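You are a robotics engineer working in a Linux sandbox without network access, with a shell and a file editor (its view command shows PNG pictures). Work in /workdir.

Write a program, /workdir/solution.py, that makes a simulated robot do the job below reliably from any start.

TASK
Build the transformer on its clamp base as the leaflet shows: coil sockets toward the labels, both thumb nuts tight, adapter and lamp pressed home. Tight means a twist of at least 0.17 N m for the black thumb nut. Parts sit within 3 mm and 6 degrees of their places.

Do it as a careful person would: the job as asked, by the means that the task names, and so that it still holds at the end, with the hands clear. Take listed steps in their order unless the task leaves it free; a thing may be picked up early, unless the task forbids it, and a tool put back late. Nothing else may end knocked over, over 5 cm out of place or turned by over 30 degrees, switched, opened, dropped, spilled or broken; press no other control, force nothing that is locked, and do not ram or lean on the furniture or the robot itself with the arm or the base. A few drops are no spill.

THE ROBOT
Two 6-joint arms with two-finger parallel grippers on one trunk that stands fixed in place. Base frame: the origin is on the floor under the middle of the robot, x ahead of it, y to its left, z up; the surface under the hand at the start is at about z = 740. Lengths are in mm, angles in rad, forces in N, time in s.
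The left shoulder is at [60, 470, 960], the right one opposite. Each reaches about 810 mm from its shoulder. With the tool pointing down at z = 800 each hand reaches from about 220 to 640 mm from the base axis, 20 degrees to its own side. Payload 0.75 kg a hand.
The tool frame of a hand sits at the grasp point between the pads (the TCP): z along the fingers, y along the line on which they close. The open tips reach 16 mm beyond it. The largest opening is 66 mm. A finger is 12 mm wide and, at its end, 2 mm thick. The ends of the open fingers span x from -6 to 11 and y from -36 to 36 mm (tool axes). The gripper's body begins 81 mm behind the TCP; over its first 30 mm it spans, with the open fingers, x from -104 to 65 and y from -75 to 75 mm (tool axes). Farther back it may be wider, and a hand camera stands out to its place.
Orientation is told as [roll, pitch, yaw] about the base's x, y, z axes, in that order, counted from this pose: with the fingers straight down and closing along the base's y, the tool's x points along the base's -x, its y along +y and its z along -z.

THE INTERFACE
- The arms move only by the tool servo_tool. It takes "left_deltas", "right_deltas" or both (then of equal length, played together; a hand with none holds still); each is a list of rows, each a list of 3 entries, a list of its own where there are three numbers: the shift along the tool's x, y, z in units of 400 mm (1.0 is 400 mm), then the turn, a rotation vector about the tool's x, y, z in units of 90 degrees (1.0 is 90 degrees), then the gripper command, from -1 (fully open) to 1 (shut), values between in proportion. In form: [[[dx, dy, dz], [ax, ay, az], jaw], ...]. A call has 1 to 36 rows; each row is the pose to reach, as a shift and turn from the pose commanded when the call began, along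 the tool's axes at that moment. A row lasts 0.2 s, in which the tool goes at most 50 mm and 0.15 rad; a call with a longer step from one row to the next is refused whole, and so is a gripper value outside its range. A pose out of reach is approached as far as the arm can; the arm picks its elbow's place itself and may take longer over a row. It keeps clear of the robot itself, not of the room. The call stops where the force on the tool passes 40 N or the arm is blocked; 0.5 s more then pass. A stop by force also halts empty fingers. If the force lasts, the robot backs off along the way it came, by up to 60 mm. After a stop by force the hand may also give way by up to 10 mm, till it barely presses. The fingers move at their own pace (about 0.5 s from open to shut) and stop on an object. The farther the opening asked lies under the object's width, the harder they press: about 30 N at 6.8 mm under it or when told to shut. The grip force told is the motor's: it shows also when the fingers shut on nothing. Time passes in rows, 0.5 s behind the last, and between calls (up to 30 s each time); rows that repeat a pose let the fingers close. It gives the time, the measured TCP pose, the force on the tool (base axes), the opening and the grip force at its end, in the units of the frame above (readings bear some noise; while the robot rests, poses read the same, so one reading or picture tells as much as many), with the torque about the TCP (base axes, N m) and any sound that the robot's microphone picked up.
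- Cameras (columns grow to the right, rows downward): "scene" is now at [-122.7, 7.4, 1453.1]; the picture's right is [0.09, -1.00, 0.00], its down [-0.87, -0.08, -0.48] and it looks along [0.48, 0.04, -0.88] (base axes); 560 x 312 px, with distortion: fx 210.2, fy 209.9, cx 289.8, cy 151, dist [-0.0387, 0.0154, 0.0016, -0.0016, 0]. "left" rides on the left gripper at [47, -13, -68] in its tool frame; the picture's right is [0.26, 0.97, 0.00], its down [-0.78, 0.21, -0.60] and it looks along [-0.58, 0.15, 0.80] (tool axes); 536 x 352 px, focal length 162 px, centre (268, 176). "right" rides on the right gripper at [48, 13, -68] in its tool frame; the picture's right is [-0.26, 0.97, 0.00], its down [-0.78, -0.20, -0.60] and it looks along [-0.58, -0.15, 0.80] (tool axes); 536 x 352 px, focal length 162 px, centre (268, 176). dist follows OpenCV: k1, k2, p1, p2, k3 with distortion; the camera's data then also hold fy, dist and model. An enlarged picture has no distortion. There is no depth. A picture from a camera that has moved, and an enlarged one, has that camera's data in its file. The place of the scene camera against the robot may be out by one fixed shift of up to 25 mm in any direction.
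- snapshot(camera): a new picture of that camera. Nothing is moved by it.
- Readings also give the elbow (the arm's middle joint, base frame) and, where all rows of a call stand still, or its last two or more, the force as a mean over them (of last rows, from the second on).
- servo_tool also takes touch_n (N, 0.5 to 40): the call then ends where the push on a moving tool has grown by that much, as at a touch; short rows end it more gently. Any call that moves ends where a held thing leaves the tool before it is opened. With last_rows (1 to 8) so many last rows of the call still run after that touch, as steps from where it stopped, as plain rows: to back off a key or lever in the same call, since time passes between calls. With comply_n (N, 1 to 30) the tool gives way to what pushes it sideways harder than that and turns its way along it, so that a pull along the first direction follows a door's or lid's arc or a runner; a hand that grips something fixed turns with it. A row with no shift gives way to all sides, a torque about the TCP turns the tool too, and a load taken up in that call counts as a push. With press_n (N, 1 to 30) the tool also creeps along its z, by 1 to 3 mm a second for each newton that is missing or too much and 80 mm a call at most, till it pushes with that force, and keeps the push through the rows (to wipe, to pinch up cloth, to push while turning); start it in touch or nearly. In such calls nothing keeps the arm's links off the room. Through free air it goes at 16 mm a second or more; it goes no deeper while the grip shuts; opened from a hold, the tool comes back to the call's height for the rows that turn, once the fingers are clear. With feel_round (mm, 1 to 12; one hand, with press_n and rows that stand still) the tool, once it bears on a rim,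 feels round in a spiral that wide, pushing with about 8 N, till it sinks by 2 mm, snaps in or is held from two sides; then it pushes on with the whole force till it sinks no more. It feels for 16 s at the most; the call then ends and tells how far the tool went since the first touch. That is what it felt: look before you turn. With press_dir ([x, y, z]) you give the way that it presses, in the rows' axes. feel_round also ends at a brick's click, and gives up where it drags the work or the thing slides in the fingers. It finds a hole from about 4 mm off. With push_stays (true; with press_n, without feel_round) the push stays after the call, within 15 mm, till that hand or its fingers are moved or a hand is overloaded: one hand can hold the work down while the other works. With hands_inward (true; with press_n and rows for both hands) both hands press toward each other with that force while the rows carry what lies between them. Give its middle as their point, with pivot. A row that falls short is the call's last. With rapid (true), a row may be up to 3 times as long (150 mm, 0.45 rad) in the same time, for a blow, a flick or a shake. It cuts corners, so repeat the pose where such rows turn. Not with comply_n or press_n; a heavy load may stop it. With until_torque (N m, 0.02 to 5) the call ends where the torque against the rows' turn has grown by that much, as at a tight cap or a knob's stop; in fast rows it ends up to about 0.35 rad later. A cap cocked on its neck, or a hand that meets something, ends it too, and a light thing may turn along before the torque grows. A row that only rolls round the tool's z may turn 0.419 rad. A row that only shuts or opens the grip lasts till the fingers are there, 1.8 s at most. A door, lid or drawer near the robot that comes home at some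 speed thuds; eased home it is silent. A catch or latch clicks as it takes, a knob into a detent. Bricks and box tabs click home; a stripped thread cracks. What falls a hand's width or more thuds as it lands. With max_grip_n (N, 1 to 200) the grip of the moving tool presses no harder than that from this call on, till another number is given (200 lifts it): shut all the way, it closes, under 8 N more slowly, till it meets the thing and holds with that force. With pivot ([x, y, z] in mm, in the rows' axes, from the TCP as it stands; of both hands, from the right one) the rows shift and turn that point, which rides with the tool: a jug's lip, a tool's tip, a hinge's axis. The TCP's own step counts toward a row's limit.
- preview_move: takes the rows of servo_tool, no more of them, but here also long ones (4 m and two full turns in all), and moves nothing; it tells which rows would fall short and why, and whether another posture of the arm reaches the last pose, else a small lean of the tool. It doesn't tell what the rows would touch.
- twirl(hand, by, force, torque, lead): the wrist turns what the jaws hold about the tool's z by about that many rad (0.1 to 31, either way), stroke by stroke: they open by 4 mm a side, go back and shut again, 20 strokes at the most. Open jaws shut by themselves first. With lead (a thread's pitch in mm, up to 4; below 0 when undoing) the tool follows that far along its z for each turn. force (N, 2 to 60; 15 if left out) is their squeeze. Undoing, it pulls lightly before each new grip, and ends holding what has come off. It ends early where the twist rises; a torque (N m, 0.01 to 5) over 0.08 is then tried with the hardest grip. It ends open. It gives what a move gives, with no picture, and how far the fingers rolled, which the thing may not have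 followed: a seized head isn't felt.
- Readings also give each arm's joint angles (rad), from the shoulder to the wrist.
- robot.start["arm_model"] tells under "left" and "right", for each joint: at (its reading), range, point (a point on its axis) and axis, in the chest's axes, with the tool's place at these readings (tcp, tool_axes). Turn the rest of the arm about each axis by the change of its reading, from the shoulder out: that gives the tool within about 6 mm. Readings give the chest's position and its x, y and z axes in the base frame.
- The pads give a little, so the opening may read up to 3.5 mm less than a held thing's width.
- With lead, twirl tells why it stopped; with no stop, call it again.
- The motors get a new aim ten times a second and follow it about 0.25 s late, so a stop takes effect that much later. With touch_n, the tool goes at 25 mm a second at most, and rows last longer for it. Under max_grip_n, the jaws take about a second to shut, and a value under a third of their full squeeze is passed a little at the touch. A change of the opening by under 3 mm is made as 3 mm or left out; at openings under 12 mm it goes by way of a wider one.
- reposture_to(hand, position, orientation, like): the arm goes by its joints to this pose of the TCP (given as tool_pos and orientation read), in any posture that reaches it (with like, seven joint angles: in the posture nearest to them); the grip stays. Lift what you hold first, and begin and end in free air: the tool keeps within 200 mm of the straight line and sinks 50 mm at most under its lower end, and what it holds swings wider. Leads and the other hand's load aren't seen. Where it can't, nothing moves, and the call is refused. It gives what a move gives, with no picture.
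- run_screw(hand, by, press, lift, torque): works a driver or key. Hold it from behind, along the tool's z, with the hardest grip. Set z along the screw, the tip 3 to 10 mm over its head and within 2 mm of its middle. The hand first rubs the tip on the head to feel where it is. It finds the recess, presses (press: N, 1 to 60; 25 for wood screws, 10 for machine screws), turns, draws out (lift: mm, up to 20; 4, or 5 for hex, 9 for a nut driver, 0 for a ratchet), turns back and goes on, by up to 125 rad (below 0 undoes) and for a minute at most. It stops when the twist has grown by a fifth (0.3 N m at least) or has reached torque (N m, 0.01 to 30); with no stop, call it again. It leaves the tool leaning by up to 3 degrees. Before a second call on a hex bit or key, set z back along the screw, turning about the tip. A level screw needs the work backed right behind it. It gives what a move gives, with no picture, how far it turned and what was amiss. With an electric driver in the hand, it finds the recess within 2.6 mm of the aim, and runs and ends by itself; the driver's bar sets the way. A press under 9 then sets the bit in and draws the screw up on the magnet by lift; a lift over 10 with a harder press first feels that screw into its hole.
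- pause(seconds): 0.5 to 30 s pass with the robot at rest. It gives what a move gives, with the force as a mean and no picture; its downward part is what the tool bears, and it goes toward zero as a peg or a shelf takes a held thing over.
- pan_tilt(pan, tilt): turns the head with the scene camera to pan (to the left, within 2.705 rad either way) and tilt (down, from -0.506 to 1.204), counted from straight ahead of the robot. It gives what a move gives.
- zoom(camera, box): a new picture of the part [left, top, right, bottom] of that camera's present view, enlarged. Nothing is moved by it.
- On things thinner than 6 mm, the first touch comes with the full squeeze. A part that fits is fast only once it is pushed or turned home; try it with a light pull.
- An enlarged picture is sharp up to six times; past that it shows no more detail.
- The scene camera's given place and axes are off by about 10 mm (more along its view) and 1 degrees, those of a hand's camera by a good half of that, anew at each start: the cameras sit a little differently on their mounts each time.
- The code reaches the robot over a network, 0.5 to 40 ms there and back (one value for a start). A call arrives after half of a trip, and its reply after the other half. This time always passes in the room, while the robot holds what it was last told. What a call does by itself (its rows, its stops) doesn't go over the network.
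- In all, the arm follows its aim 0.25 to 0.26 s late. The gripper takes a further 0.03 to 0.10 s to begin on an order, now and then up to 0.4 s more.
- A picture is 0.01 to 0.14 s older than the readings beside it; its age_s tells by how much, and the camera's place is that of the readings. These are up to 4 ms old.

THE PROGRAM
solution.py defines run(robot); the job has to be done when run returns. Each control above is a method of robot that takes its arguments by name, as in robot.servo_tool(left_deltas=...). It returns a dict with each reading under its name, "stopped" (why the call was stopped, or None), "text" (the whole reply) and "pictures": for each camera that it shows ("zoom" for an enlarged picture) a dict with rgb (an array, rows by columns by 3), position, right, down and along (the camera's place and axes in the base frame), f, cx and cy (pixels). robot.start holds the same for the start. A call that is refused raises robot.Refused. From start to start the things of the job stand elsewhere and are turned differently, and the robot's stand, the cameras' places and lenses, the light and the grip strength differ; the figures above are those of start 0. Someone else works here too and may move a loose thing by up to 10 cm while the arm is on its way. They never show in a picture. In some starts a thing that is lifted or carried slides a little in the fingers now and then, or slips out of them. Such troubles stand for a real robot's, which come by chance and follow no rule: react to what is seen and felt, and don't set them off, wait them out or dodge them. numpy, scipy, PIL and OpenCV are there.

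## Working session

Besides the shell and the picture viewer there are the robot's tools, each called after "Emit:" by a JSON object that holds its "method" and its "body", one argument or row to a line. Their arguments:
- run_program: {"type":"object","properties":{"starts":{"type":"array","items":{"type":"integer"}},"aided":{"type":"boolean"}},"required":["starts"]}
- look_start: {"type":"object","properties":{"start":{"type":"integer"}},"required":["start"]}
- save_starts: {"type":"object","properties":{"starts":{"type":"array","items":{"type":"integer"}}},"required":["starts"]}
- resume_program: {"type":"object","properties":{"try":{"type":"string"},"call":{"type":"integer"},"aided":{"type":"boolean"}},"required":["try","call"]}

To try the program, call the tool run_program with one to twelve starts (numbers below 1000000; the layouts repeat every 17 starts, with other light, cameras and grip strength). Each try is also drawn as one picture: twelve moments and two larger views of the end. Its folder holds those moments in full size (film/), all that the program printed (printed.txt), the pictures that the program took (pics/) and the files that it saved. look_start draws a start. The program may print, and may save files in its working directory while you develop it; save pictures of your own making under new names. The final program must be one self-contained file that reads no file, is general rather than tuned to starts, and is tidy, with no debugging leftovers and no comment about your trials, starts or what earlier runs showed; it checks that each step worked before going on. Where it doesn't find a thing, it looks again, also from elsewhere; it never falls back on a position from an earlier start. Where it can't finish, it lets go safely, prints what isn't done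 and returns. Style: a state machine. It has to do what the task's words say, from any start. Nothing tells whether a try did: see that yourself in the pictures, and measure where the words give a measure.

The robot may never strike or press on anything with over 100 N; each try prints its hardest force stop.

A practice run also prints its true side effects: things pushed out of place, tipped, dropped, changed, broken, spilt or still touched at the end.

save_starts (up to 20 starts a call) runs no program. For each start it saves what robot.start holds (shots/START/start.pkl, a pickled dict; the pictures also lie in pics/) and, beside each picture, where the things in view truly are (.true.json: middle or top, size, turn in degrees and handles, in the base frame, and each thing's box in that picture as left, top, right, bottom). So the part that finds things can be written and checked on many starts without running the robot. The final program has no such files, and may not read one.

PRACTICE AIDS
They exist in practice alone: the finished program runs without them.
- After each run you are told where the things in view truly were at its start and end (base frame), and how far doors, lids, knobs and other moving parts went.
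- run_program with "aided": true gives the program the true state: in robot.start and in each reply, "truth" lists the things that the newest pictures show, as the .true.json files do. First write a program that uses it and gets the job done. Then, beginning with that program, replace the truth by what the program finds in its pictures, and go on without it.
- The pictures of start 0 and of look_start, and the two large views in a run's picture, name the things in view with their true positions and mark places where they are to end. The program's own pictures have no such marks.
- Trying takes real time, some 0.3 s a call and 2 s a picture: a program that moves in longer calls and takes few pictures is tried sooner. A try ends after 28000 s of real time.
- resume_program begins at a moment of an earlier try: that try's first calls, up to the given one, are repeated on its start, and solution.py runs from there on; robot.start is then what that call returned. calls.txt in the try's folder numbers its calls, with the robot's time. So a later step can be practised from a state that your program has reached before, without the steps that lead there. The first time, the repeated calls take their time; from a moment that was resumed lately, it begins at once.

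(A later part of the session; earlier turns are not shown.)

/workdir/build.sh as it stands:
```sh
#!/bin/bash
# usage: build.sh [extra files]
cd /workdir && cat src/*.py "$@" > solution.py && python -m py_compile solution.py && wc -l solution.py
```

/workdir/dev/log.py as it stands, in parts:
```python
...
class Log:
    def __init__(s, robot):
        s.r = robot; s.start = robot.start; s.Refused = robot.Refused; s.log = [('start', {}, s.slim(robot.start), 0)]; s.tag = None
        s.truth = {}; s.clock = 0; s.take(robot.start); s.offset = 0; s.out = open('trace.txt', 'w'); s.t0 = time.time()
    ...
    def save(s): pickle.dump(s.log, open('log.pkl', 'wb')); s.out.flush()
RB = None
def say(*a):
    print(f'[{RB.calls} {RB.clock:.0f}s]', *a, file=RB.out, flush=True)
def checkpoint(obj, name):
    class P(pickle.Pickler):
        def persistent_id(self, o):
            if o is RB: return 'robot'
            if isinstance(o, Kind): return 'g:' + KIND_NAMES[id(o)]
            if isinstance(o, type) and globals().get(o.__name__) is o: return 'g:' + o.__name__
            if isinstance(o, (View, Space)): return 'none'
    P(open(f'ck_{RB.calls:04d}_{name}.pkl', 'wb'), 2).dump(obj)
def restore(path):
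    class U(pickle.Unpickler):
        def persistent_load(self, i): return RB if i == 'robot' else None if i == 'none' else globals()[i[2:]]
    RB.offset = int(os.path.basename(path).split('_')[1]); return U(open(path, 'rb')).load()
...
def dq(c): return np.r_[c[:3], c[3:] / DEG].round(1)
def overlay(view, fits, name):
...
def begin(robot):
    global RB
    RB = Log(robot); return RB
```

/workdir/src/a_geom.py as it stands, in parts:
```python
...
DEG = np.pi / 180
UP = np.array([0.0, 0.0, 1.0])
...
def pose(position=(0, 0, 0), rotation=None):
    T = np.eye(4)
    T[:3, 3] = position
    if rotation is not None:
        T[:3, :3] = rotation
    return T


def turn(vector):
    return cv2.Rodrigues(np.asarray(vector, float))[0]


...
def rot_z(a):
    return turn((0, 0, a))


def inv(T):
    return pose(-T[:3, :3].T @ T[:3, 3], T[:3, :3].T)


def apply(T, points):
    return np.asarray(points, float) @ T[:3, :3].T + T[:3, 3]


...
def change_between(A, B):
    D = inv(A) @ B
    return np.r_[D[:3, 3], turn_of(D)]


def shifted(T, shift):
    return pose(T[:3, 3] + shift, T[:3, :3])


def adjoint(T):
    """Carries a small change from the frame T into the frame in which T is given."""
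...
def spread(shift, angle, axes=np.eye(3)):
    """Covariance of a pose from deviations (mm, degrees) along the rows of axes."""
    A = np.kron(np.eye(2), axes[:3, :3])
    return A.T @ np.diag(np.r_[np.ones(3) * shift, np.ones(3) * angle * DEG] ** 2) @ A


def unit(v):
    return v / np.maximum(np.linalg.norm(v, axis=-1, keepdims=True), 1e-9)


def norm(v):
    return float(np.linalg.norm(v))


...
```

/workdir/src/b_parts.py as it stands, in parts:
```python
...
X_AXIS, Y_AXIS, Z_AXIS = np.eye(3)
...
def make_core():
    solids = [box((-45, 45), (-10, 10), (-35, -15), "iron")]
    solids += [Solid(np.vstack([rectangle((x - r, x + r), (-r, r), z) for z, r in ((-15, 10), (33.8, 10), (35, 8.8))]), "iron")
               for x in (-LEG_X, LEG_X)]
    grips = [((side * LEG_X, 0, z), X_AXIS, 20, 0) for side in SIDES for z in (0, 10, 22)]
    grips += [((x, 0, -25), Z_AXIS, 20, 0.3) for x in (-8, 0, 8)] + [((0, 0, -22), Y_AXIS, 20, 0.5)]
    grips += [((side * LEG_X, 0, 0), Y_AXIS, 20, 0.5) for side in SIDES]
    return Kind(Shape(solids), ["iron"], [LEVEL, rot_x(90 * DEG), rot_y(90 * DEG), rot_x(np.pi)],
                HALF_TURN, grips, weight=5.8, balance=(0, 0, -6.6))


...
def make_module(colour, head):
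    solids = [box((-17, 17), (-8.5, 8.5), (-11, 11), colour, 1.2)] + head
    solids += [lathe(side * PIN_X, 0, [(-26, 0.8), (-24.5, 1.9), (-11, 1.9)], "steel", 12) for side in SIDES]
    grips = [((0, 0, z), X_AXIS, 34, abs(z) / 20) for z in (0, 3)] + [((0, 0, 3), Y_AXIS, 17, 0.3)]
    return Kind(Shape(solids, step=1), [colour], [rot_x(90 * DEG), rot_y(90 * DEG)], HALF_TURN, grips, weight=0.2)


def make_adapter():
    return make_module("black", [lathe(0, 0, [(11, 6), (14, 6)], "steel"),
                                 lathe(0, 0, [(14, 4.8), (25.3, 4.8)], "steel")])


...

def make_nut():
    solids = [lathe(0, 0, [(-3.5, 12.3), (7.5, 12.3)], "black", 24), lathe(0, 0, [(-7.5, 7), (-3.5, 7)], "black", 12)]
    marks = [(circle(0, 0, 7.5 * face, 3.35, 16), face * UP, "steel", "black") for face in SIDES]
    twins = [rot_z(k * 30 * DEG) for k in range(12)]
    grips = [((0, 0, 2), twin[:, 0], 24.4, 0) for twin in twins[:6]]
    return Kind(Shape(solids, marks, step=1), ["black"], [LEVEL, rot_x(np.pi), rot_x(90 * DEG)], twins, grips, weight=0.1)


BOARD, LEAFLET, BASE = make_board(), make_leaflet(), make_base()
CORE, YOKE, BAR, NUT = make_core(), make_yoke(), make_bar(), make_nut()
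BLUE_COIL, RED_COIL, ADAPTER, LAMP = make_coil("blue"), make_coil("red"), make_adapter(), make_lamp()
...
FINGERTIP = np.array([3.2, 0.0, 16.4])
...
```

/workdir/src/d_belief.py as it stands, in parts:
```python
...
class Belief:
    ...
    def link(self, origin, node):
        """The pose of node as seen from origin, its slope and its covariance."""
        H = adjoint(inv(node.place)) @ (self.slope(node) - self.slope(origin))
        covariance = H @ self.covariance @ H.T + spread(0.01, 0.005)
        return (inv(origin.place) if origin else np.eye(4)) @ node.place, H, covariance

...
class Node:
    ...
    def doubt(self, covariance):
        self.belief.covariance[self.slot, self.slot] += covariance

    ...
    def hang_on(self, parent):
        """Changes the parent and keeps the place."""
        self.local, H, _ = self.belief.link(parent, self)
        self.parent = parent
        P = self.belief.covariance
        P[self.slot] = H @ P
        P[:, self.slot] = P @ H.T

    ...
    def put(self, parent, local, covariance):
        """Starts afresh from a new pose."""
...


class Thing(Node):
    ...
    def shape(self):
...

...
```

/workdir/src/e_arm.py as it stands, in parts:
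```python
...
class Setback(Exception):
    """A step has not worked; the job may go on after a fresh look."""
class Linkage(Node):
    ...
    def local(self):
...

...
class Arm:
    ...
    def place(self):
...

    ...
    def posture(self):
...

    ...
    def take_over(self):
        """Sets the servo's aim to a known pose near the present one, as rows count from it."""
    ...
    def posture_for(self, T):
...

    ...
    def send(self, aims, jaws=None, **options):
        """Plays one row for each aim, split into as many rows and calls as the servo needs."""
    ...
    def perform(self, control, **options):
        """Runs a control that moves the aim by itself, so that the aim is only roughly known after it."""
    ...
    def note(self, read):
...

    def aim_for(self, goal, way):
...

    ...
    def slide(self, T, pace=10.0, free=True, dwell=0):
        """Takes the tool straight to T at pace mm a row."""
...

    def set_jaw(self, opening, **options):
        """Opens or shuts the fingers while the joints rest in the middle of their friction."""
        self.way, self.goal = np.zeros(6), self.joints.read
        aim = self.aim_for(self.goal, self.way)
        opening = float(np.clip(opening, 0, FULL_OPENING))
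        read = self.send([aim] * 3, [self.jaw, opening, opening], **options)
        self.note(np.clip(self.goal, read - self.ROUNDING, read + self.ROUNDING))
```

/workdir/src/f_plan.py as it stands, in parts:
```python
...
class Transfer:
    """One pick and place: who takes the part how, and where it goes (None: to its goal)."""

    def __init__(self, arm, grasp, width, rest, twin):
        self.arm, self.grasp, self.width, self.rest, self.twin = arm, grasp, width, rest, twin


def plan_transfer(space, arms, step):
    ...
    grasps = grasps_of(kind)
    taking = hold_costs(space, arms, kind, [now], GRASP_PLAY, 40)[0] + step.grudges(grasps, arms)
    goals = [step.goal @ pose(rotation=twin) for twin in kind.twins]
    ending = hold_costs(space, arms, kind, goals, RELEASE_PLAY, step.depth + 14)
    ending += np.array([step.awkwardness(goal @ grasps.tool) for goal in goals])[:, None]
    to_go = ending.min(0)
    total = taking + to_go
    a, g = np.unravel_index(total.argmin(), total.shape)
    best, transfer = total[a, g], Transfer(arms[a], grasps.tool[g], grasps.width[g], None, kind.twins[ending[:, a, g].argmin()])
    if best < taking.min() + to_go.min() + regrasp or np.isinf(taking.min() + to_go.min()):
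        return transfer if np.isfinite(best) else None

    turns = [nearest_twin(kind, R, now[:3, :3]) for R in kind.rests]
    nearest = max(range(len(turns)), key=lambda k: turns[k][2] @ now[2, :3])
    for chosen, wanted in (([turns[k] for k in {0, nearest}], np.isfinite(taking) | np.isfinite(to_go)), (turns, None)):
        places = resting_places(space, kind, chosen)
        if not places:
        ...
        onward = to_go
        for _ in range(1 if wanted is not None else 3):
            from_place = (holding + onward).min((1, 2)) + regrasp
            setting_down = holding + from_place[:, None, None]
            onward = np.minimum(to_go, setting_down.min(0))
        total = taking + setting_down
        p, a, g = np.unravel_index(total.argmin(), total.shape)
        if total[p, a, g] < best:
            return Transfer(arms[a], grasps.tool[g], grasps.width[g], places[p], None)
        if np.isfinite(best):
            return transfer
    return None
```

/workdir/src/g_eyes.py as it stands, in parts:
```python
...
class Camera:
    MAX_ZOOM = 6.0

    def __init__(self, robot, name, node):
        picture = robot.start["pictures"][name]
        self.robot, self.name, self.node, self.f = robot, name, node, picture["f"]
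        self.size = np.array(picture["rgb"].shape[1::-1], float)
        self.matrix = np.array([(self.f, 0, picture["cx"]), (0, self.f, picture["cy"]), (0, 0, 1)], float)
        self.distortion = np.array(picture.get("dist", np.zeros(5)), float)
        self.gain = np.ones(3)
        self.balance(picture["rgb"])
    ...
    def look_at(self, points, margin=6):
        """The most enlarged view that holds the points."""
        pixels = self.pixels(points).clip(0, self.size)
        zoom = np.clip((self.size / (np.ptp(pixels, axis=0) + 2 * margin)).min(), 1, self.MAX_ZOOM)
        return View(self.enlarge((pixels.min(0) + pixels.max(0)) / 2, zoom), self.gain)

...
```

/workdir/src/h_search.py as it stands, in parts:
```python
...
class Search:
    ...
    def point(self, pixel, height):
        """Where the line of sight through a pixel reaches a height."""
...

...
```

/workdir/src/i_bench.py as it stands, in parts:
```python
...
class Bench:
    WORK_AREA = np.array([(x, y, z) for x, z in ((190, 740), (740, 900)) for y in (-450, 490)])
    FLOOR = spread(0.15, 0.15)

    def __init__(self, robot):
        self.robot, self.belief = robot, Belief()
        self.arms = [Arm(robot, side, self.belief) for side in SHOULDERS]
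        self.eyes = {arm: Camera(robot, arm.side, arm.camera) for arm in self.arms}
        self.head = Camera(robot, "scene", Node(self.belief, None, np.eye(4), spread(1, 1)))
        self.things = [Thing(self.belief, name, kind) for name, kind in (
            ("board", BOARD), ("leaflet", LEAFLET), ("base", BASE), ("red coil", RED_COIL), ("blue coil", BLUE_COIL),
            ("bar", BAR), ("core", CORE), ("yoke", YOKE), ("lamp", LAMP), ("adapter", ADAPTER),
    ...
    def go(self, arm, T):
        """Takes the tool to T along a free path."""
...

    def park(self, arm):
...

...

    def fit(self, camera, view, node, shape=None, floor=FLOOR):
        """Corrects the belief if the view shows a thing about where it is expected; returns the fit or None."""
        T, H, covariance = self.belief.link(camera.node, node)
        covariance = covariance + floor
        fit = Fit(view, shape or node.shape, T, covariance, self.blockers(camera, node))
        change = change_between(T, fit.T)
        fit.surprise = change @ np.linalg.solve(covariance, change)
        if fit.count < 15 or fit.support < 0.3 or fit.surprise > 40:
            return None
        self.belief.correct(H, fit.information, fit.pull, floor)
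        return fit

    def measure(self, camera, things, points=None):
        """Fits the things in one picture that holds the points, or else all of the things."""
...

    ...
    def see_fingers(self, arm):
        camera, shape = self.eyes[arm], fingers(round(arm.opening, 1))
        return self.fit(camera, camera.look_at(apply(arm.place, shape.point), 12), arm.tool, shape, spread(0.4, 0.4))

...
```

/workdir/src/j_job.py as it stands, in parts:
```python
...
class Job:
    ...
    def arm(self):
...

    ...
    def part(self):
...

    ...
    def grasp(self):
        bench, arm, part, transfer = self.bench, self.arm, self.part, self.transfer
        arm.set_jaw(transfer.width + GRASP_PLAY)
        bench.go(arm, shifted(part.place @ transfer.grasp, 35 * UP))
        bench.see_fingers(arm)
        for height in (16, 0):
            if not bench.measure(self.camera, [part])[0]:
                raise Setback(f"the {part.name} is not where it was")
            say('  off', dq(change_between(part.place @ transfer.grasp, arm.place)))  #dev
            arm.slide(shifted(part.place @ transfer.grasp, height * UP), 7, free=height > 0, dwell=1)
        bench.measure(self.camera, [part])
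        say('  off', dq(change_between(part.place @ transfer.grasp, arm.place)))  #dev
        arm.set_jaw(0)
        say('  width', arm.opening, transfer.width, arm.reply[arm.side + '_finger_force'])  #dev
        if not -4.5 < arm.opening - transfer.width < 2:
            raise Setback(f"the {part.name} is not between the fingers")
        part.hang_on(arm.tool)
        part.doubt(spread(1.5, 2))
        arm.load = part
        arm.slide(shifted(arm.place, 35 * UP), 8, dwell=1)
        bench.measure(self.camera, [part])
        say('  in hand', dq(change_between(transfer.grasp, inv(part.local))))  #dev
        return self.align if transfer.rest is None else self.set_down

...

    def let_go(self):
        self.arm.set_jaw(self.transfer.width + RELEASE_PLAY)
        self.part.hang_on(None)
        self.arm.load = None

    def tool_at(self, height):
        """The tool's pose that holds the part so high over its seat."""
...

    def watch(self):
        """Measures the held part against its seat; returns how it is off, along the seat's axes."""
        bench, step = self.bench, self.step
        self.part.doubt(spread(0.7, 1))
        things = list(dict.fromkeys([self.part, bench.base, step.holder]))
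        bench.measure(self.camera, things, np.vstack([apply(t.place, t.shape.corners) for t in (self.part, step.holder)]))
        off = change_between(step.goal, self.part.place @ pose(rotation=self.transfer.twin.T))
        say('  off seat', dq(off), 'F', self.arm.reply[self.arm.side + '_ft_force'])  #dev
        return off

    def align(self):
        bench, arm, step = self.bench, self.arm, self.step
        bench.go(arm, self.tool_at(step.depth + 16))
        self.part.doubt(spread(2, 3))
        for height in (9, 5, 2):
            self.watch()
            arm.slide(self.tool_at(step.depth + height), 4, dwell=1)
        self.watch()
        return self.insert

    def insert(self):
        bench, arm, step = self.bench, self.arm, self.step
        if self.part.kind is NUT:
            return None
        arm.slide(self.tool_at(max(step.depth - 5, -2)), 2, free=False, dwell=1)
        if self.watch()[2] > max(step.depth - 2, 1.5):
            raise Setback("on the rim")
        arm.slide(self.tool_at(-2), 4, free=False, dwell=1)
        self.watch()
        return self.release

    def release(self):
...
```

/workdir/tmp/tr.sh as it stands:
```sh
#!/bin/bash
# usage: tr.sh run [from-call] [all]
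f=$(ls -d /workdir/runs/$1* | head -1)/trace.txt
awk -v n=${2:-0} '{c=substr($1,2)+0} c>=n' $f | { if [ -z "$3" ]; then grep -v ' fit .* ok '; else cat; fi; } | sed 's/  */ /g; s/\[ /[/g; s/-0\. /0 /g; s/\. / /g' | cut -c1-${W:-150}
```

```bash
cd /workdir; W=600 tmp/tr.sh 025
```

```text
[343 414s] fit l thumb nut NO n4 s0.08 v0.38 m0 [0 -0.2 0.1 0.1 0.1 0 ]
[343 414s] off seat [-1.4 4 20.2 1 -0.2 0.2] F [2.0, 0.7, 14.8]
[343 414s] ([], [445.0, 70.0, 813.0], -90.0)
[345 416s] fit l thumb nut NO n2 s0.02 v0.42 m0 [0 -0.4 0.2 0.2 0.1 0 ]
[345 416s] off seat [-5.5 12.3 14.8 1.8 -0.6 0.6] F [13.6, -2.6, 9.0]
[345 416s] ([], [445.0, 70.0, 813.0], -90.0)
[347 417s] fit l thumb nut NO n0 s0.00 v0.00 m47 [2.2 -7.1 3.9 1.7 0 1.7]
[347 417s] off seat [-7.1 13.3 12.7 1.8 -0.3 0.7] F [8.4, 0.9, 9.9]
[347 417s] ([], [445.0, 70.0, 813.0], -90.0)
[348 435s] fingers rolled: 1.745 | strokes: 2 | stopped: the grip shut on nothing [458.8, 159.6, 899.6] [0.67, 0.62, 0.0, 1.19, -0.024, 1.377, -2.99] 0.0 [1.6, -3.3, 0.9]
[349 435s] ([], [445.0, 70.0, 813.0], -90.0)
[351 437s] fingers rolled: 0.0 | strokes: 0 | stopped: the jaws are shut, and hold nothing [458.8, 159.8, 899.5] [0.67, 0.62, 0.0, 1.19, -0.024, 1.377, -2.99] 0.0 [1.6, -1.9, 0.5]
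[352 437s] ([], [445.0, 70.0, 813.0], -90.0)
[354 439s] fingers rolled: 0.0 | strokes: 0 | stopped: the jaws are shut, and hold nothing [458.7, 159.9, 899.5] [0.67, 0.618, 0.0, 1.19, -0.024, 1.377, -2.99] 0.0 [-0.9, -0.2, -0.2]
[355 439s] ([], [445.0, 70.0, 813.0], -90.0)
[357 441s] fingers rolled: 0.0 | strokes: 0 | stopped: the jaws are shut, and hold nothing [458.7, 159.9, 899.5] [0.67, 0.618, 0.0, 1.19, -0.024, 1.377, -2.99] 0.0 [-0.6, -0.3, -1.2]
[358 441s] ([], [445.0, 70.0, 813.0], -90.0)
[360 443s] fingers rolled: 0.0 | strokes: 0 | stopped: the jaws are shut, and hold nothing [458.7, 159.9, 899.6] [0.67, 0.618, 0.0, 1.19, -0.024, 1.377, -2.991] 0.0 [-0.5, -0.9, -0.3]
[361 443s] ([], [445.0, 70.0, 813.0], -90.0)
[363 445s] fingers rolled: 0.0 | strokes: 0 | stopped: the jaws are shut, and hold nothing [458.7, 159.8, 899.6] [0.67, 0.618, 0.0, 1.19, -0.024, 1.377, -2.991] 0.0 [0.8, -1.0, 0.3]
[364 445s] ([], [445.0, 70.0, 813.0], -90.0)
```

```bash
cd /workdir && cat > exp/e12.py <<'E'
RESUME = '023_start0/ck_0223'
def brief(r):
    t = r['text']; return ' | '.join(l for l in t.split('\n') if not l.startswith(('left_', 'right_', 'chest', 'head', 'clock')))[:400]
def nut(rb): return [(t['centre'], t['yaw'], t['tilt']) for t in rb.truth['black thumb nut'] if t['centre'][2] > 800], rb.truth['clamp base'][0]['centre'], rb.truth['clamp base'][0]['yaw']
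def nut_test(job):
    rb = RB; arm = job.arm; b = job.bench; h_ = arm.side
    v = b.head.look_at(apply(job.part.place, job.part.shape.corners)); overlay(v, [], f'side{RB.calls}')
    for h in (10, 6, 3):
        arm.slide(job.tool_at(h), 2, free=False, dwell=1); off = job.watch(); say(nut(rb))
        if off[2] > h + 2.5: break
    for by in (3, 7, 15, 31, 31, 31):
        arm.perform('twirl', by=by, lead=1.0, torque=0.3, force=15); r = arm.reply
        say(brief(r), r[h_ + '_tool_pos'], r[h_ + '_joint angles'], r[h_ + '_gripper_width'], r[h_ + '_ft_force'])
        b.measure(job.camera, [b.base]); say(nut(rb))
        v = b.head.look_at(apply(job.part.place, job.part.shape.corners)); overlay(v, [], f'side{RB.calls}')
        if 'tw' in r['text'].split('stopped')[-1] or 'nothing' in r['text']: break
    arm.jaw = arm.opening
    job.transfer.width = 30
    job.release(); b.park(arm); arm.take_over()
    return job.choose
def plug_test(job):
    rb = RB; arm = job.arm; b = job.bench
    for h in (10, 5, 0, -4, -8, -12):
        arm.slide(job.tool_at(h), 2, free=False, dwell=1); off = job.watch(); say(h, brief(arm.reply), [t['centre'] for n in ('coax adapter', 'white lamp module') for t in rb.truth.get(n, [])])
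    return job.release
def run(robot):
    rb = begin(robot)
    try:
        if RESUME:
            job = restore(glob.glob('/workdir/runs/' + RESUME + '*')[0]); state = getattr(job, job.state)
        else:
            job = Job(rb); state = job.start
        n = 0
        while state and n < 8:
            job.state = state.__name__; say('==', job.state, f'({time.time() - rb.t0:.0f})')
            if job.state in ('choose', 'align', 'insert'): checkpoint(job, job.state)
            try:
                if job.state == 'insert' and job.part.kind is NUT: state = nut_test(job)
                elif job.state == 'insert' and job.part.kind in (LAMP, ADAPTER): state = plug_test(job)
                else: state = state()
            except Setback as e:
                say('SETBACK', e); print(e); state = job.recover; n += 1
                if 'rim' in str(e): break
    finally:
        rb.save()
E
./build.sh dev/log.py exp/e12.py
```

```text
1917 solution.py
```

Emit:
{"method": "resume_program", "body": {
  "try": "023_start0",
  "call": 223,
  "aided": true
}}

```text
start 0: the program ran to its end; ended at 657 s after 204 calls; force stops 0; side effects: none; picture: runs/026_start0/film.png
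truly, at the start (base frame, mm): horseshoe core middle [450.0, 265.0, 784.0], turned -90.0 degrees; iron yoke middle [334.0, 255.0, 759.0], turned 29.0 degrees; clamp bar middle [522.0, 265.0, 764.0], turned -90.0 degrees; blue coil middle [432.0, -180.0, 771.0], turned -90.0 degrees; red coil middle [437.0, -98.0, 771.0], turned 81.0 degrees; black thumb nut middle [324.0, -232.0, 756.0], turned 83.0 degrees; black thumb nut middle [345.0, -170.0, 756.0], turned 90.0 degrees; coax adapter middle [478.0, -247.0, 755.0], turned -67.0 degrees; white lamp module middle [302.0, -26.0, 757.0], turned 141.0 degrees; clamp base middle [445.0, 70.0, 813.0], turned -90.0 degrees; transformer kit board middle [435.0, 70.0, 754.0], turned -90.0 degrees; transformer leaflet middle [729.0, 134.0, 873.0], turned -87.0 degrees
truly, at the end (base frame, mm): horseshoe core middle [443.0, 71.0, 798.0], turned 91.0 degrees; iron yoke middle [444.0, 71.0, 843.0], turned 91.0 degrees; clamp bar middle [442.0, 70.0, 858.0], turned -89.0 degrees; blue coil middle [430.0, 106.0, 805.0], turned -89.0 degrees; red coil middle [431.0, 36.0, 805.0], turned -88.0 degrees; black thumb nut middle [441.0, 153.0, 876.0], turned -132.0 degrees; black thumb nut middle [345.0, -170.0, 756.0], turned 90.0 degrees; coax adapter middle [478.0, -248.0, 755.0], turned -67.0 degrees; white lamp module middle [301.0, -26.0, 757.0], turned 141.0 degrees; clamp base middle [443.0, 71.0, 813.0], turned -89.0 degrees; transformer leaflet middle [729.0, 134.0, 873.0], turned -87.0 degrees; transformer kit board middle [434.0, 70.0, 754.0], turned -90.0 degrees; orange resistor module middle [528.0, 598.0, 767.0], turned -90.0 degrees
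the thumb nut is not where it was
the thumb nut is not where it was
the thumb nut is not where it was
the left arm cannot reach
the thumb nut is not where it was
the thumb nut is not where it was
the thumb nut is not where it was
the thumb nut is not where it was
```

```bash
cd /workdir; W=330 tmp/tr.sh 026 280 | grep -v '==' | grep -v 'off \['
```

```text
[288 354s] thumb nut right grasp [3.2 0 11.9 0 180 0 ] rest [335 30 756.5 0 0 -80 ]
[300 368s] width 23.8 24.4 29.8
[302 370s] in hand [0.3 -0.3 -0.6 -0.3 0.8 0.2]
[309 379s] thumb nut left grasp [0 -3.2 11.9 127.3 127.3 0 ] rest False
[314 393s] fit l thumb nut NO n29 s0.24 v1.00 m0 [0.7 0.6 -0.5 -0.2 0 1 ]
[314 393s] SETBACK the thumb nut is not where it was
[327 401s] thumb nut left grasp [1.6 -2.8 11.9 90 155.9 0 ] rest False
[339 416s] width 23.7 24.4 30.2
[341 418s] in hand [-0.5 0.5 1.3 0.8 -0.4 -1 ]
[343 421s] off seat [-0.1 -0.5 29 0.9 -0.8 -1.2] F [11.4, -9.7, 0.1]
[345 422s] off seat [-0.1 0.7 22.9 0.1 -0.1 -0.8] F [-12.3, 9.7, -1.2]
[347 423s] off seat [0.1 0.5 19.2 0.3 0.2 -0.3] F [2.6, -0.9, 3.7]
[349 424s] off seat [-0.1 0 15.7 0.3 0.3 -0.5] F [2.3, -2.2, 4.2]
[352 426s] off seat [0 0.3 9 -0.4 -0.3 -0.2] F [1.2, -3.0, 4.2]
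[352 426s] ([([445.0, 152.0, 881.0], 57.0, 2)], [445.0, 70.0, 813.0], -90.0)
[354 428s] off seat [-0.1 0 6 -0.5 0.3 -0.4] F [3.0, -1.2, 4.3]
[354 428s] ([([445.0, 152.0, 878.0], 57.0, 1)], [445.0, 70.0, 813.0], -90.0)
[356 429s] off seat [-0.1 0 4.1 0.3 0 -0.1] F [12.6, -9.7, -0.2]
[356 429s] ([([445.0, 152.0, 877.0], 58.0, 0)], [445.0, 70.0, 813.0], -90.0)
[357 489s] fingers rolled: 1.955 | strokes: 4 [448.3, 153.5, 878.7] [0.695, 0.604, 0.0, 1.288, -0.028, 1.265, -2.562] 65.7 [-4.9, 5.0, 1.8]
[358 489s] ([([445.0, 152.0, 876.0], -39.0, 0)], [445.0, 70.0, 813.0], -90.0)
[360 524s] fingers rolled: 0.559 | strokes: 3 | stopped: the arm has no room for the strokes [447.7, 153.2, 878.9] [0.695, 0.604, 0.0, 1.288, -0.028, 1.267, -2.203] 20.8 [-7.1, 5.2, -0.7]
[361 524s] ([([445.0, 152.0, 876.0], -96.0, 0)], [445.0, 70.0, 813.0], -90.0)
[363 595s] fingers rolled: 2.059 | strokes: 2 | stopped: the grip shut on nothing [458.0, 142.3, 882.1] [0.7, 0.628, 0.0, 1.234, -0.031, 1.262, -3.04] 0.0 [6.4, -5.7, 2.6]
[364 595s] ([([441.0, 153.0, 876.0], -130.0, 0)], [443.0, 71.0, 813.0], -89.0)
[366 597s] SETBACK the left arm cannot reach
[379 607s] fit s thumb nut NO n7 s0.08 v1.00 m4 [-2.8 3.4 -0.3 0 0 -0.1]
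[379 607s] thumb nut left grasp [0 3.2 11.9 127.3 -127.3 0 ] rest False
[382 615s] fit l thumb nut NO n6 s0.05 v1.00 m1 [2.6 -0.2 0 0 0.1 1.9]
[382 615s] SETBACK the thumb nut is not where it was
[394 620s] thumb nut left grasp [0 3.2 11.9 127.3 -127.3 0 ] rest False
[397 628s] fit l thumb nut NO n6 s0.05 v1.00 m3 [2.9 2.7 0.1 0.1 -0.1 1.3]
[397 628s] SETBACK the thumb nut is not where it was
[409 635s] thumb nut left grasp [0 3.2 11.9 127.3 -127.3 0 ] rest False
[412 643s] fit l thumb nut NO n6 s0.05 v1.00 m2 [3.1 1.7 0 0.1 -0.1 1.4]
[412 643s] SETBACK the thumb nut is not where it was
[424 649s] thumb nut left grasp [0 3.2 11.9 127.3 -127.3 0 ] rest False
[427 657s] fit l thumb nut NO n5 s0.04 v1.00 m2 [3.4 1.1 0 0 0 1.8]
[427 657s] SETBACK the thumb nut is not where it was
```

```bash
cd /workdir && rm -f tmp/a.png; cd runs/026_start0/fits; ls | grep -v pkl | tr '\n' ' ' | cut -c1-900; python ../../../tools.py /workdir/tmp/a.png 3 0.55 0314_left.jpg 0349_left.jpg 0356_left.jpg side350.jpg side359.jpg ../../024_start0/fits/0284_right.jpg
```

```text
0227_left.jpg 0230_left.jpg 0231_left.jpg 0233_left.jpg 0235_left.jpg 0238_left.jpg 0240_left.jpg 0242_left.jpg 0244_left.jpg 0246_left.jpg 0248_left.jpg 0250_left.jpg 0253_left.jpg 0257_right.jpg 0269_scene.jpg 0272_right.jpg 0275_right.jpg 0276_right.jpg 0288_scene.jpg 0291_right.jpg 0294_right.jpg 0295_right.jpg 0297_right.jpg 0299_right.jpg 0302_right.jpg 0304_right.jpg 0309_right.jpg 0314_left.jpg 0327_scene.jpg 0330_left.jpg 0333_left.jpg 0334_left.jpg 0336_left.jpg 0338_left.jpg 0341_left.jpg 0343_left.jpg 0345_left.jpg 0347_left.jpg 0349_left.jpg 0352_left.jpg 0354_left.jpg 0356_left.jpg 0358_left.jpg 0361_left.jpg 0364_left.jpg 0379_scene.jpg 0382_left.jpg 0394_scene.jpg 0397_left.jpg 0409_scene.jpg 0412_left.jpg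 0424_scene.jpg 0427_left.jpg side350.jpg side359.jpg side362.jpg side365.jpg 
```

View /workdir/tmp/a.png

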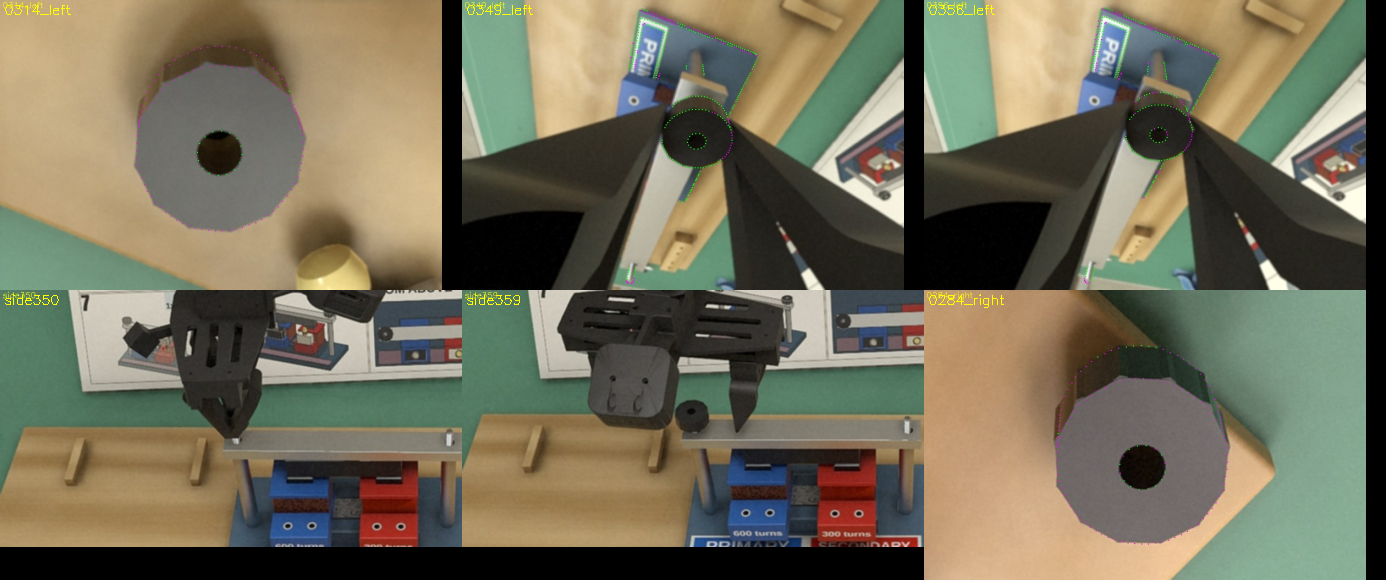

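```bash
cd /workdir && python - <<'E'
s=open('src/b_parts.py').read()
old=s[s.index("def make_nut():"):s.index("BOARD, LEAFLET, BASE =")]
s=s.replace(old,old.replace('"black", 24','"iron", 24').replace('"black", 12','"iron", 12').replace('"steel", "black"','"steel", "iron"').replace('["black"]','["iron"]'))
s=s.replace('make_module("black"','make_module("iron"')
open('src/b_parts.py','w').write(s)
s=open('src/g_eyes.py').read()
s=s.replace("    MAX_ZOOM = 6.0\n","    MAX_ZOOM, MAX_PIXELS_PER_MM = 6.0, 4.5\n")
s=s.replace('''        zoom = np.clip((self.size / (np.ptp(pixels, axis=0) + 2 * margin)).min(), 1, self.MAX_ZOOM)
''','''        closest = self.MAX_PIXELS_PER_MM * norm(points.mean(0) - self.node.place[:3, 3]) / self.f
        zoom = np.clip(min(*self.size / (np.ptp(pixels, axis=0) + 2 * margin), closest), 1, self.MAX_ZOOM)
''')
open('src/g_eyes.py','w').write(s)
s=open('src/e_arm.py').read()
s=s.replace('''    def set_jaw(self''','''    def roll(self, angle, pace=0.41, **options):
        """Turns the last joint alone to an angle."""
        way = np.r_[self.way[:5], np.sign(angle - self.posture[5])]
        goal = np.r_[self.goal[:5], angle - self.joints.offsets[5]]
        aim = np.r_[self.aim[:5], self.aim_for(goal, way)[5]]
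        read = self.send(np.linspace(self.aim, aim, int(abs(aim[5] - self.aim[5]) / pace) + 2)[1:], **options)
        self.goal, self.way = goal, way
        self.note(np.clip(np.r_[self.joints.read[:5], goal[5]], read - self.ROUNDING, read + self.ROUNDING))

    def squeeze(self, opening, **options):
        """Opens or shuts the fingers and leaves the aim as it is."""
        read = self.send([self.aim] * 2, [opening] * 2, **options)
        self.note(np.clip(self.joints.read, read - self.ROUNDING, read + self.ROUNDING))

    def set_jaw(self''')
open('src/e_arm.py','w').write(s)
s=open('exp/e12.py').read()
old=s[s.index("def nut_test"):s.index("def plug_test")]
new='''def screw_pose(job, centre):
    arm = job.arm; out = unit((centre - arm.root.place[:3, 3]) * (1, 1, 0))
    for lean in np.arange(0, 16, 0.5) * DEG:
        z = np.sin(lean) * out - np.cos(lean) * UP; y = np.cross(UP, out)
        T = pose(centre - 13.4 * z, np.c_[np.cross(y, z), y, z])
        if arm.posture_for(T)[2] > 0.6: return T, lean
def nut_test(job):
    rb = RB; arm = job.arm; b = job.bench; h_ = arm.side; part = job.part
    for h in (9, 3):
        arm.slide(job.tool_at(h), 2, free=False, dwell=1); off = job.watch(); say(nut(rb))
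    arm.set_jaw(36); arm.load = None
    part.put(b.base, shifted(job.step.seat, 5.5 * UP), spread((.3, .3, 1.5), 1))
    arm.slide(shifted(arm.place, 20 * UP), 7)
    A = 2.0
    def target():
        T, lean = screw_pose(job, part.place[:3, 3]); return T @ pose(rotation=rot_z(-A)), lean
    T, lean = target(); say('lean', lean / DEG, arm.posture_for(T))
    b.go(arm, shifted(T, 20 * UP))
    for k in range(12):
        for j in range(4):
            part.doubt(spread((0, 0, .5), 0)); b.base.doubt(spread((.3, .3, 0), (0, 0, .2)))
            b.measure(job.camera, [b.base, part]); T, _ = target(); off = change_between(T, arm.place); say('off', dq(off), 'nut', part.local[:3, 3].round(1), nut(rb))
            if norm(off[:2]) < 0.8 and abs(off[2]) < 1.2: break
            arm.slide(T, 5, dwell=1)
        arm.squeeze(21.5); r = arm.reply; say('grip', r[h_ + '_gripper_width'], r[h_ + '_finger_force'], r[h_ + '_wrist_torque'], r[h_ + '_ft_force'])
        try:
            for a in (0, A):
                arm.roll(a); r = arm.reply; say('  rolled', r[h_ + '_gripper_width'], r[h_ + '_finger_force'], r[h_ + '_wrist_torque'], r[h_ + '_ft_force'])
        except Setback as e: say(e)
        b.measure(job.camera, [b.base]); say('  off', dq(change_between(target()[0], arm.place))[:3], nut(rb))
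        arm.squeeze(34); arm.roll(-A); say('  back', arm.reply[h_ + '_wrist_torque'])
        if part.local[2, 3] < 122: break
    arm.roll(-0.5)
    for tq in (0.15, 0.3):
        arm.squeeze(0); r = arm.reply; say('grip', r[h_ + '_gripper_width'], r[h_ + '_finger_force'], r[h_ + '_wrist_torque'], r[h_ + '_ft_force'])
        for k in range(8):
            arm.roll(arm.posture[5] + 0.1, 0.05); r = arm.reply; say('  rolled', arm.posture[5].round(3), r[h_ + '_gripper_width'], r[h_ + '_wrist_torque'], r[h_ + '_ft_force'], brief(r))
            if k % 3 == 1: b.measure(job.camera, [b.base]); say(nut(rb))
        arm.squeeze(34); arm.roll(-0.5)
    job.transfer.width = 30
    job.release()
    return job.choose
'''
s=s.replace(old,new)
open('exp/e12.py','w').write(s)
E
./build.sh dev/log.py exp/e12.py
```

```text
1958 solution.py
```

Emit:
{"method": "resume_program", "body": {
  "try": "023_start0",
  "call": 223,
  "aided": true
}}

```text
start 0: the program ran to its end; ended at 331 s after 50 calls; force stops 0; side effects: tf bar is still touched; picture: runs/027_start0/film.png
truly, at the start (base frame, mm): horseshoe core middle [450.0, 265.0, 784.0], turned -90.0 degrees; iron yoke middle [334.0, 255.0, 759.0], turned 29.0 degrees; clamp bar middle [522.0, 265.0, 764.0], turned -90.0 degrees; blue coil middle [432.0, -180.0, 771.0], turned -90.0 degrees; red coil middle [437.0, -98.0, 771.0], turned 81.0 degrees; black thumb nut middle [324.0, -232.0, 756.0], turned 83.0 degrees; black thumb nut middle [345.0, -170.0, 756.0], turned 90.0 degrees; coax adapter middle [478.0, -247.0, 755.0], turned -67.0 degrees; white lamp module middle [302.0, -26.0, 757.0], turned 141.0 degrees; clamp base middle [445.0, 70.0, 813.0], turned -90.0 degrees; transformer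 kit board middle [435.0, 70.0, 754.0], turned -90.0 degrees; transformer leaflet middle [729.0, 134.0, 873.0], turned -87.0 degrees
truly, at the end (base frame, mm): horseshoe core middle [445.0, 70.0, 798.0], turned 90.0 degrees; iron yoke middle [446.0, 70.0, 843.0], turned 90.0 degrees; clamp bar middle [446.0, 66.0, 883.0], turned -90.0 degrees; blue coil middle [433.0, 106.0, 805.0], turned -90.0 degrees; red coil middle [432.0, 35.0, 805.0], turned -90.0 degrees; black thumb nut middle [324.0, -232.0, 756.0], turned 83.0 degrees; black thumb nut middle [345.0, -170.0, 756.0], turned 90.0 degrees; coax adapter middle [478.0, -247.0, 755.0], turned -67.0 degrees; white lamp module middle [302.0, -26.0, 757.0], turned 141.0 degrees; clamp base middle [445.0, 70.0, 813.0], turned -90.0 degrees; transformer kit board middle [435.0, 70.0, 754.0], turned -90.0 degrees; transformer leaflet middle [729.0, 134.0, 873.0], turned -87.0 degrees
the left arm was stopped: stopped in row 5 (left hand): the held thing left the tool; the commanded pose is now the measured one
on the rim
```

```bash
cd /workdir; W=200 tmp/tr.sh 027 280 | grep -v '==' | head -120
```

```text
(no output)
```

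```bash
cd /workdir && W=200 tmp/tr.sh 027 238 all | grep -v '==' | grep -v 'fit s' | tail -32; rm -f tmp/a.png; cd runs/027_start0/fits;  python ../../../tools.py /workdir/tmp/a.png 2 0.85 $(ls *.jpg | tail -5 | head -1) $(ls *.jpg | tail -2 | head -1)
```

```text
[249 306s] bar left grasp [-3.2 0 9.9 180 0 0 ] rest False
[252 314s] fit l bar ok n330 s0.79 v1.00 m2 [0.3 0.2 0.1 0.1 1.4 0 ]
[255 316s] fit l fingers ok n139 s0.64 v1.00 m3 [-0.1 0 -0.6 -0.1 -0.2 -0.2]
[256 316s] fit l bar ok n306 s0.79 v1.00 m3 [-0.5 -0.2 -0.5 0 0.9 0 ]
[256 316s] off [-0.1 1.1 -35.5 1 0 -0.1]
[258 318s] fit l bar ok n296 s0.77 v1.00 m8 [-0.4 0.7 -0.7 0.3 1 -0.1]
[258 318s] off [0.7 0.5 -16.5 0.8 0.4 -0.1]
[260 319s] fit l bar ok n269 s0.73 v1.00 m11 [-0.5 1 -0.9 0.1 1.1 0 ]
[260 319s] off [1.1 -0.7 -0.4 1 0.1 -0.2]
[261 321s] width 21.3 22 30.1
[263 322s] fit l bar ok n236 s0.78 v0.81 m2 [1.2 1 -0.3 -0.1 2 0.5]
[263 322s] in hand [2.4 0.1 -1.3 3.1 0 0.3]
[265 326s] fit l bar ok n240 s0.78 v0.82 m0 [-0.1 0.9 -0.2 -0.2 0.2 0 ]
[265 326s] fit l base ok n54 s0.84 v0.09 m0 [0.1 0 -0.1 0 0 -0.2]
[265 326s] off seat [-1.2 0 39.3 -0.4 -0.1 0.4] F [2.3, -2.5, 3.8]
[267 327s] fit l bar ok n243 s0.78 v0.82 m0 [0 0.2 0 -0.1 0 0 ]
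[267 327s] fit l base ok n54 s0.84 v0.08 m0 [0.2 0 0 0 0 -0.1]
[267 327s] off seat [-0.4 0 32.6 -0.1 -0.2 -0.1] F [3.2, -3.1, 3.0]
[269 328s] fit l bar ok n244 s0.78 v0.82 m0 [0 0.1 0 0 0 0 ]
[269 328s] fit l base ok n54 s0.74 v0.10 m2 [0.9 0 0.1 0 -0.1 0 ]
[269 328s] off seat [-0.6 -0.8 26.5 -0.3 0.2 -0.1] F [-10.9, 14.0, -2.6]
[271 329s] fit l bar ok n241 s0.78 v0.82 m0 [0 0.1 0 0 0 0 ]
[271 329s] fit l base ok n51 s0.84 v0.08 m0 [-0.1 0 -0.1 0 0 0 ]
[271 329s] off seat [-0.2 -0.1 26.4 0 0 0 ] F [10.7, -11.8, -2.5]
[273 331s] fit l bar ok n237 s0.78 v0.81 m0 [0.1 -0.2 0.5 0.1 -0.1 0.1]
[273 331s] fit l base ok n51 s0.84 v0.08 m0 [0 0 -0.1 0 0 0 ]
[273 331s] off seat [1.2 0.5 22.8 0.3 0 -0.1] F [6.9, -7.5, 12.2]
[273 331s] SETBACK on the rim
```

View /workdir/tmp/a.png

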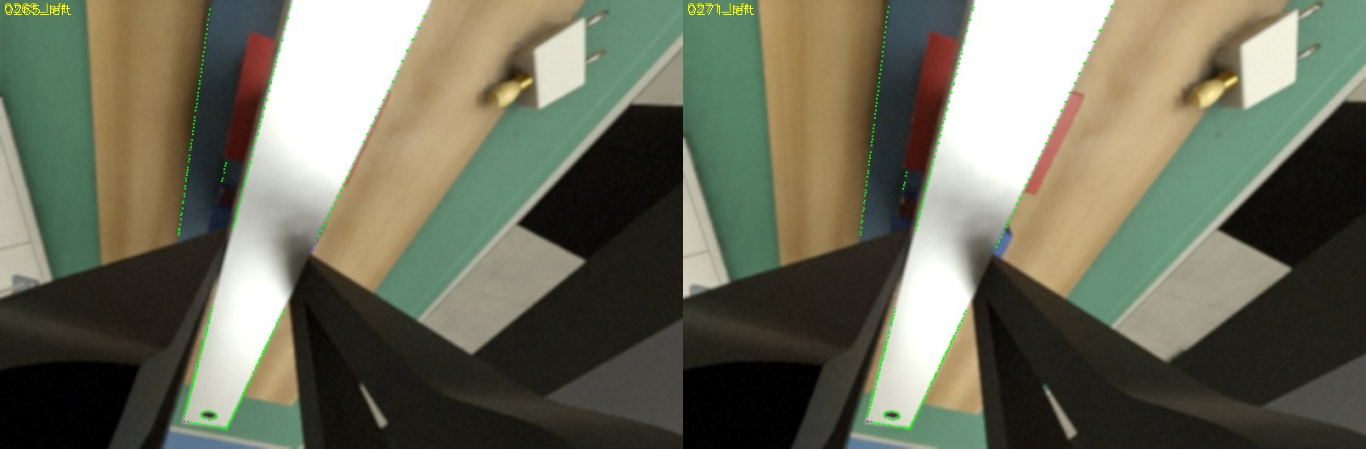

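```bash
cd /workdir && python - <<'E'
s=open('src/i_bench.py').read()
s=s.replace('''    def fit(self, camera, view, node, shape=None, floor=FLOOR):''','''    def fit(self, camera, view, node, shape=None):''')
s=s.replace('''        covariance = covariance + floor
''','''        floor = spread(0.4, 0.4) if shape else spread(0.3 if camera is self.head else 0.15, 0.2)
        covariance = covariance + floor
''').replace("    FLOOR = spread(0.15, 0.15)\n","").replace("arm.tool, shape, spread(0.4, 0.4))","arm.tool, shape)")
open('src/i_bench.py','w').write(s)
s=open('src/j_job.py').read()
s=s.replace('''        bench.measure(self.camera, things, np.vstack([apply(t.place, t.shape.corners) for t in (self.part, step.holder)]))
''','''        for camera in (self.camera, bench.head):
            bench.measure(camera, things, np.vstack([apply(t.place, t.shape.corners) for t in (self.part, step.holder)]))
''')
s=s.replace("say('  off seat', dq(off), 'F',","say('  off seat', dq(off), 'sd', np.sqrt(np.diag(bench.belief.link(step.holder, self.part)[2]))[:3], 'F',")
s=s.replace('''            raise Setback("on the rim")
''','''            say('on the rim')  #dev
            arm.slide(self.tool_at(step.depth + 14), 5)
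            return self.align
''')
s=s.replace('''        part.hang_on(arm.tool)
        part.doubt(spread(1.5, 2))
''','''        held = inv(arm.place) @ part.place
        closing = transfer.grasp[:3, 1]
        square = turn(np.cross(held[:3, :3] @ closing, Y_AXIS))
        centre = apply(held, transfer.point)
        part.put(arm.tool, pose(centre * (1, 0, 1), square) @ pose(-centre) @ held, np.zeros((6, 6)))
        self.loosen((1.5, 0.4, 1.5), (1, 3, 0.5))
''')
s=s.replace("        self.part.doubt(spread(0.7, 1))\n","        self.loosen((0.7, 0.1, 0.7), (0.3, 1, 0.2))\n")
s=s.replace("        self.part.doubt(spread(2, 3))\n","        self.loosen((2, 0.2, 2), (0.5, 3, 0.3))\n")
s=s.replace("        part.doubt(spread(1.5, 2))\n        view","        self.loosen((2, 0.2, 2), (0.5, 3, 0.3))\n        view")
s=s.replace('''    def let_go(self):''','''    def loosen(self, shift, angle):
        """Allows for the held part's sliding and turning between the pads."""
        across = adjoint(inv(self.part.local) @ pose((FINGERTIP[0], 0, FINGERTIP[2] - 5)))
        self.part.doubt(across @ spread(shift, angle) @ across.T)

    def let_go(self):''')
open('src/j_job.py','w').write(s)
s=open('src/f_plan.py').read()
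s=s.replace('''    def __init__(self, arm, grasp, width, rest, twin):
        self.arm, self.grasp, self.width, self.rest, self.twin = arm, grasp, width, rest, twin
''','''    def __init__(self, arm, grasps, index, rest=None, twin=None):
        self.arm, self.rest, self.twin = arm, rest, twin
        self.grasp, self.point, self.width = grasps.tool[index], grasps.point[index], grasps.width[index]
''')
s=s.replace("Transfer(arms[a], grasps.tool[g], grasps.width[g], None, kind.twins[ending[:, a, g].argmin()])","Transfer(arms[a], grasps, g, twin=kind.twins[ending[:, a, g].argmin()])")
s=s.replace("Transfer(arms[a], grasps.tool[g], grasps.width[g], places[p], None)","Transfer(arms[a], grasps, g, rest=places[p])")
open('src/f_plan.py','w').write(s)
s=open('exp/e12.py').read()
s=s.replace("                if 'rim' in str(e): break\n","").replace("while state and n < 8:","while state and n < 6 and rb.calls < 900:")
open('exp/e12.py','w').write(s)
E
./build.sh dev/log.py exp/e12.py
```

```text
1970 solution.py
```

Emit:
{"method": "resume_program", "body": {
  "try": "023_start0",
  "call": 223,
  "aided": true
}}

```text
start 0: the program ran to its end; ended at 768 s after 488 calls; force stops 0; side effects: none; picture: runs/028_start0/film.png
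truly, at the start (base frame, mm): horseshoe core middle [450.0, 265.0, 784.0], turned -90.0 degrees; iron yoke middle [334.0, 255.0, 759.0], turned 29.0 degrees; clamp bar middle [522.0, 265.0, 764.0], turned -90.0 degrees; blue coil middle [432.0, -180.0, 771.0], turned -90.0 degrees; red coil middle [437.0, -98.0, 771.0], turned 81.0 degrees; black thumb nut middle [324.0, -232.0, 756.0], turned 83.0 degrees; black thumb nut middle [345.0, -170.0, 756.0], turned 90.0 degrees; coax adapter middle [478.0, -247.0, 755.0], turned -67.0 degrees; white lamp module middle [302.0, -26.0, 757.0], turned 141.0 degrees; clamp base middle [445.0, 70.0, 813.0], turned -90.0 degrees; transformer kit board middle [435.0, 70.0, 754.0], turned -90.0 degrees; transformer leaflet middle [729.0, 134.0, 873.0], turned -87.0 degrees
truly, at the end (base frame, mm): horseshoe core middle [445.0, 68.0, 798.0], turned 90.0 degrees; iron yoke middle [446.0, 68.0, 843.0], turned 90.0 degrees; clamp bar middle [446.0, 68.0, 858.0], turned -90.0 degrees; blue coil middle [433.0, 103.0, 805.0], turned -90.0 degrees; red coil middle [433.0, 33.0, 805.0], turned -89.0 degrees; black thumb nut middle [446.0, 151.0, 872.0], turned 140.0 degrees; black thumb nut middle [445.0, -13.0, 871.0], turned -125.0 degrees; coax adapter middle [409.0, 103.0, 815.0], turned 90.0 degrees; white lamp module middle [409.0, 32.0, 823.0], turned 91.0 degrees; clamp base middle [445.0, 69.0, 813.0], turned -90.0 degrees; transformer kit board middle [435.0, 69.0, 754.0], turned -90.0 degrees; transformer leaflet middle [729.0, 134.0, 873.0], turned -87.0 degrees
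```

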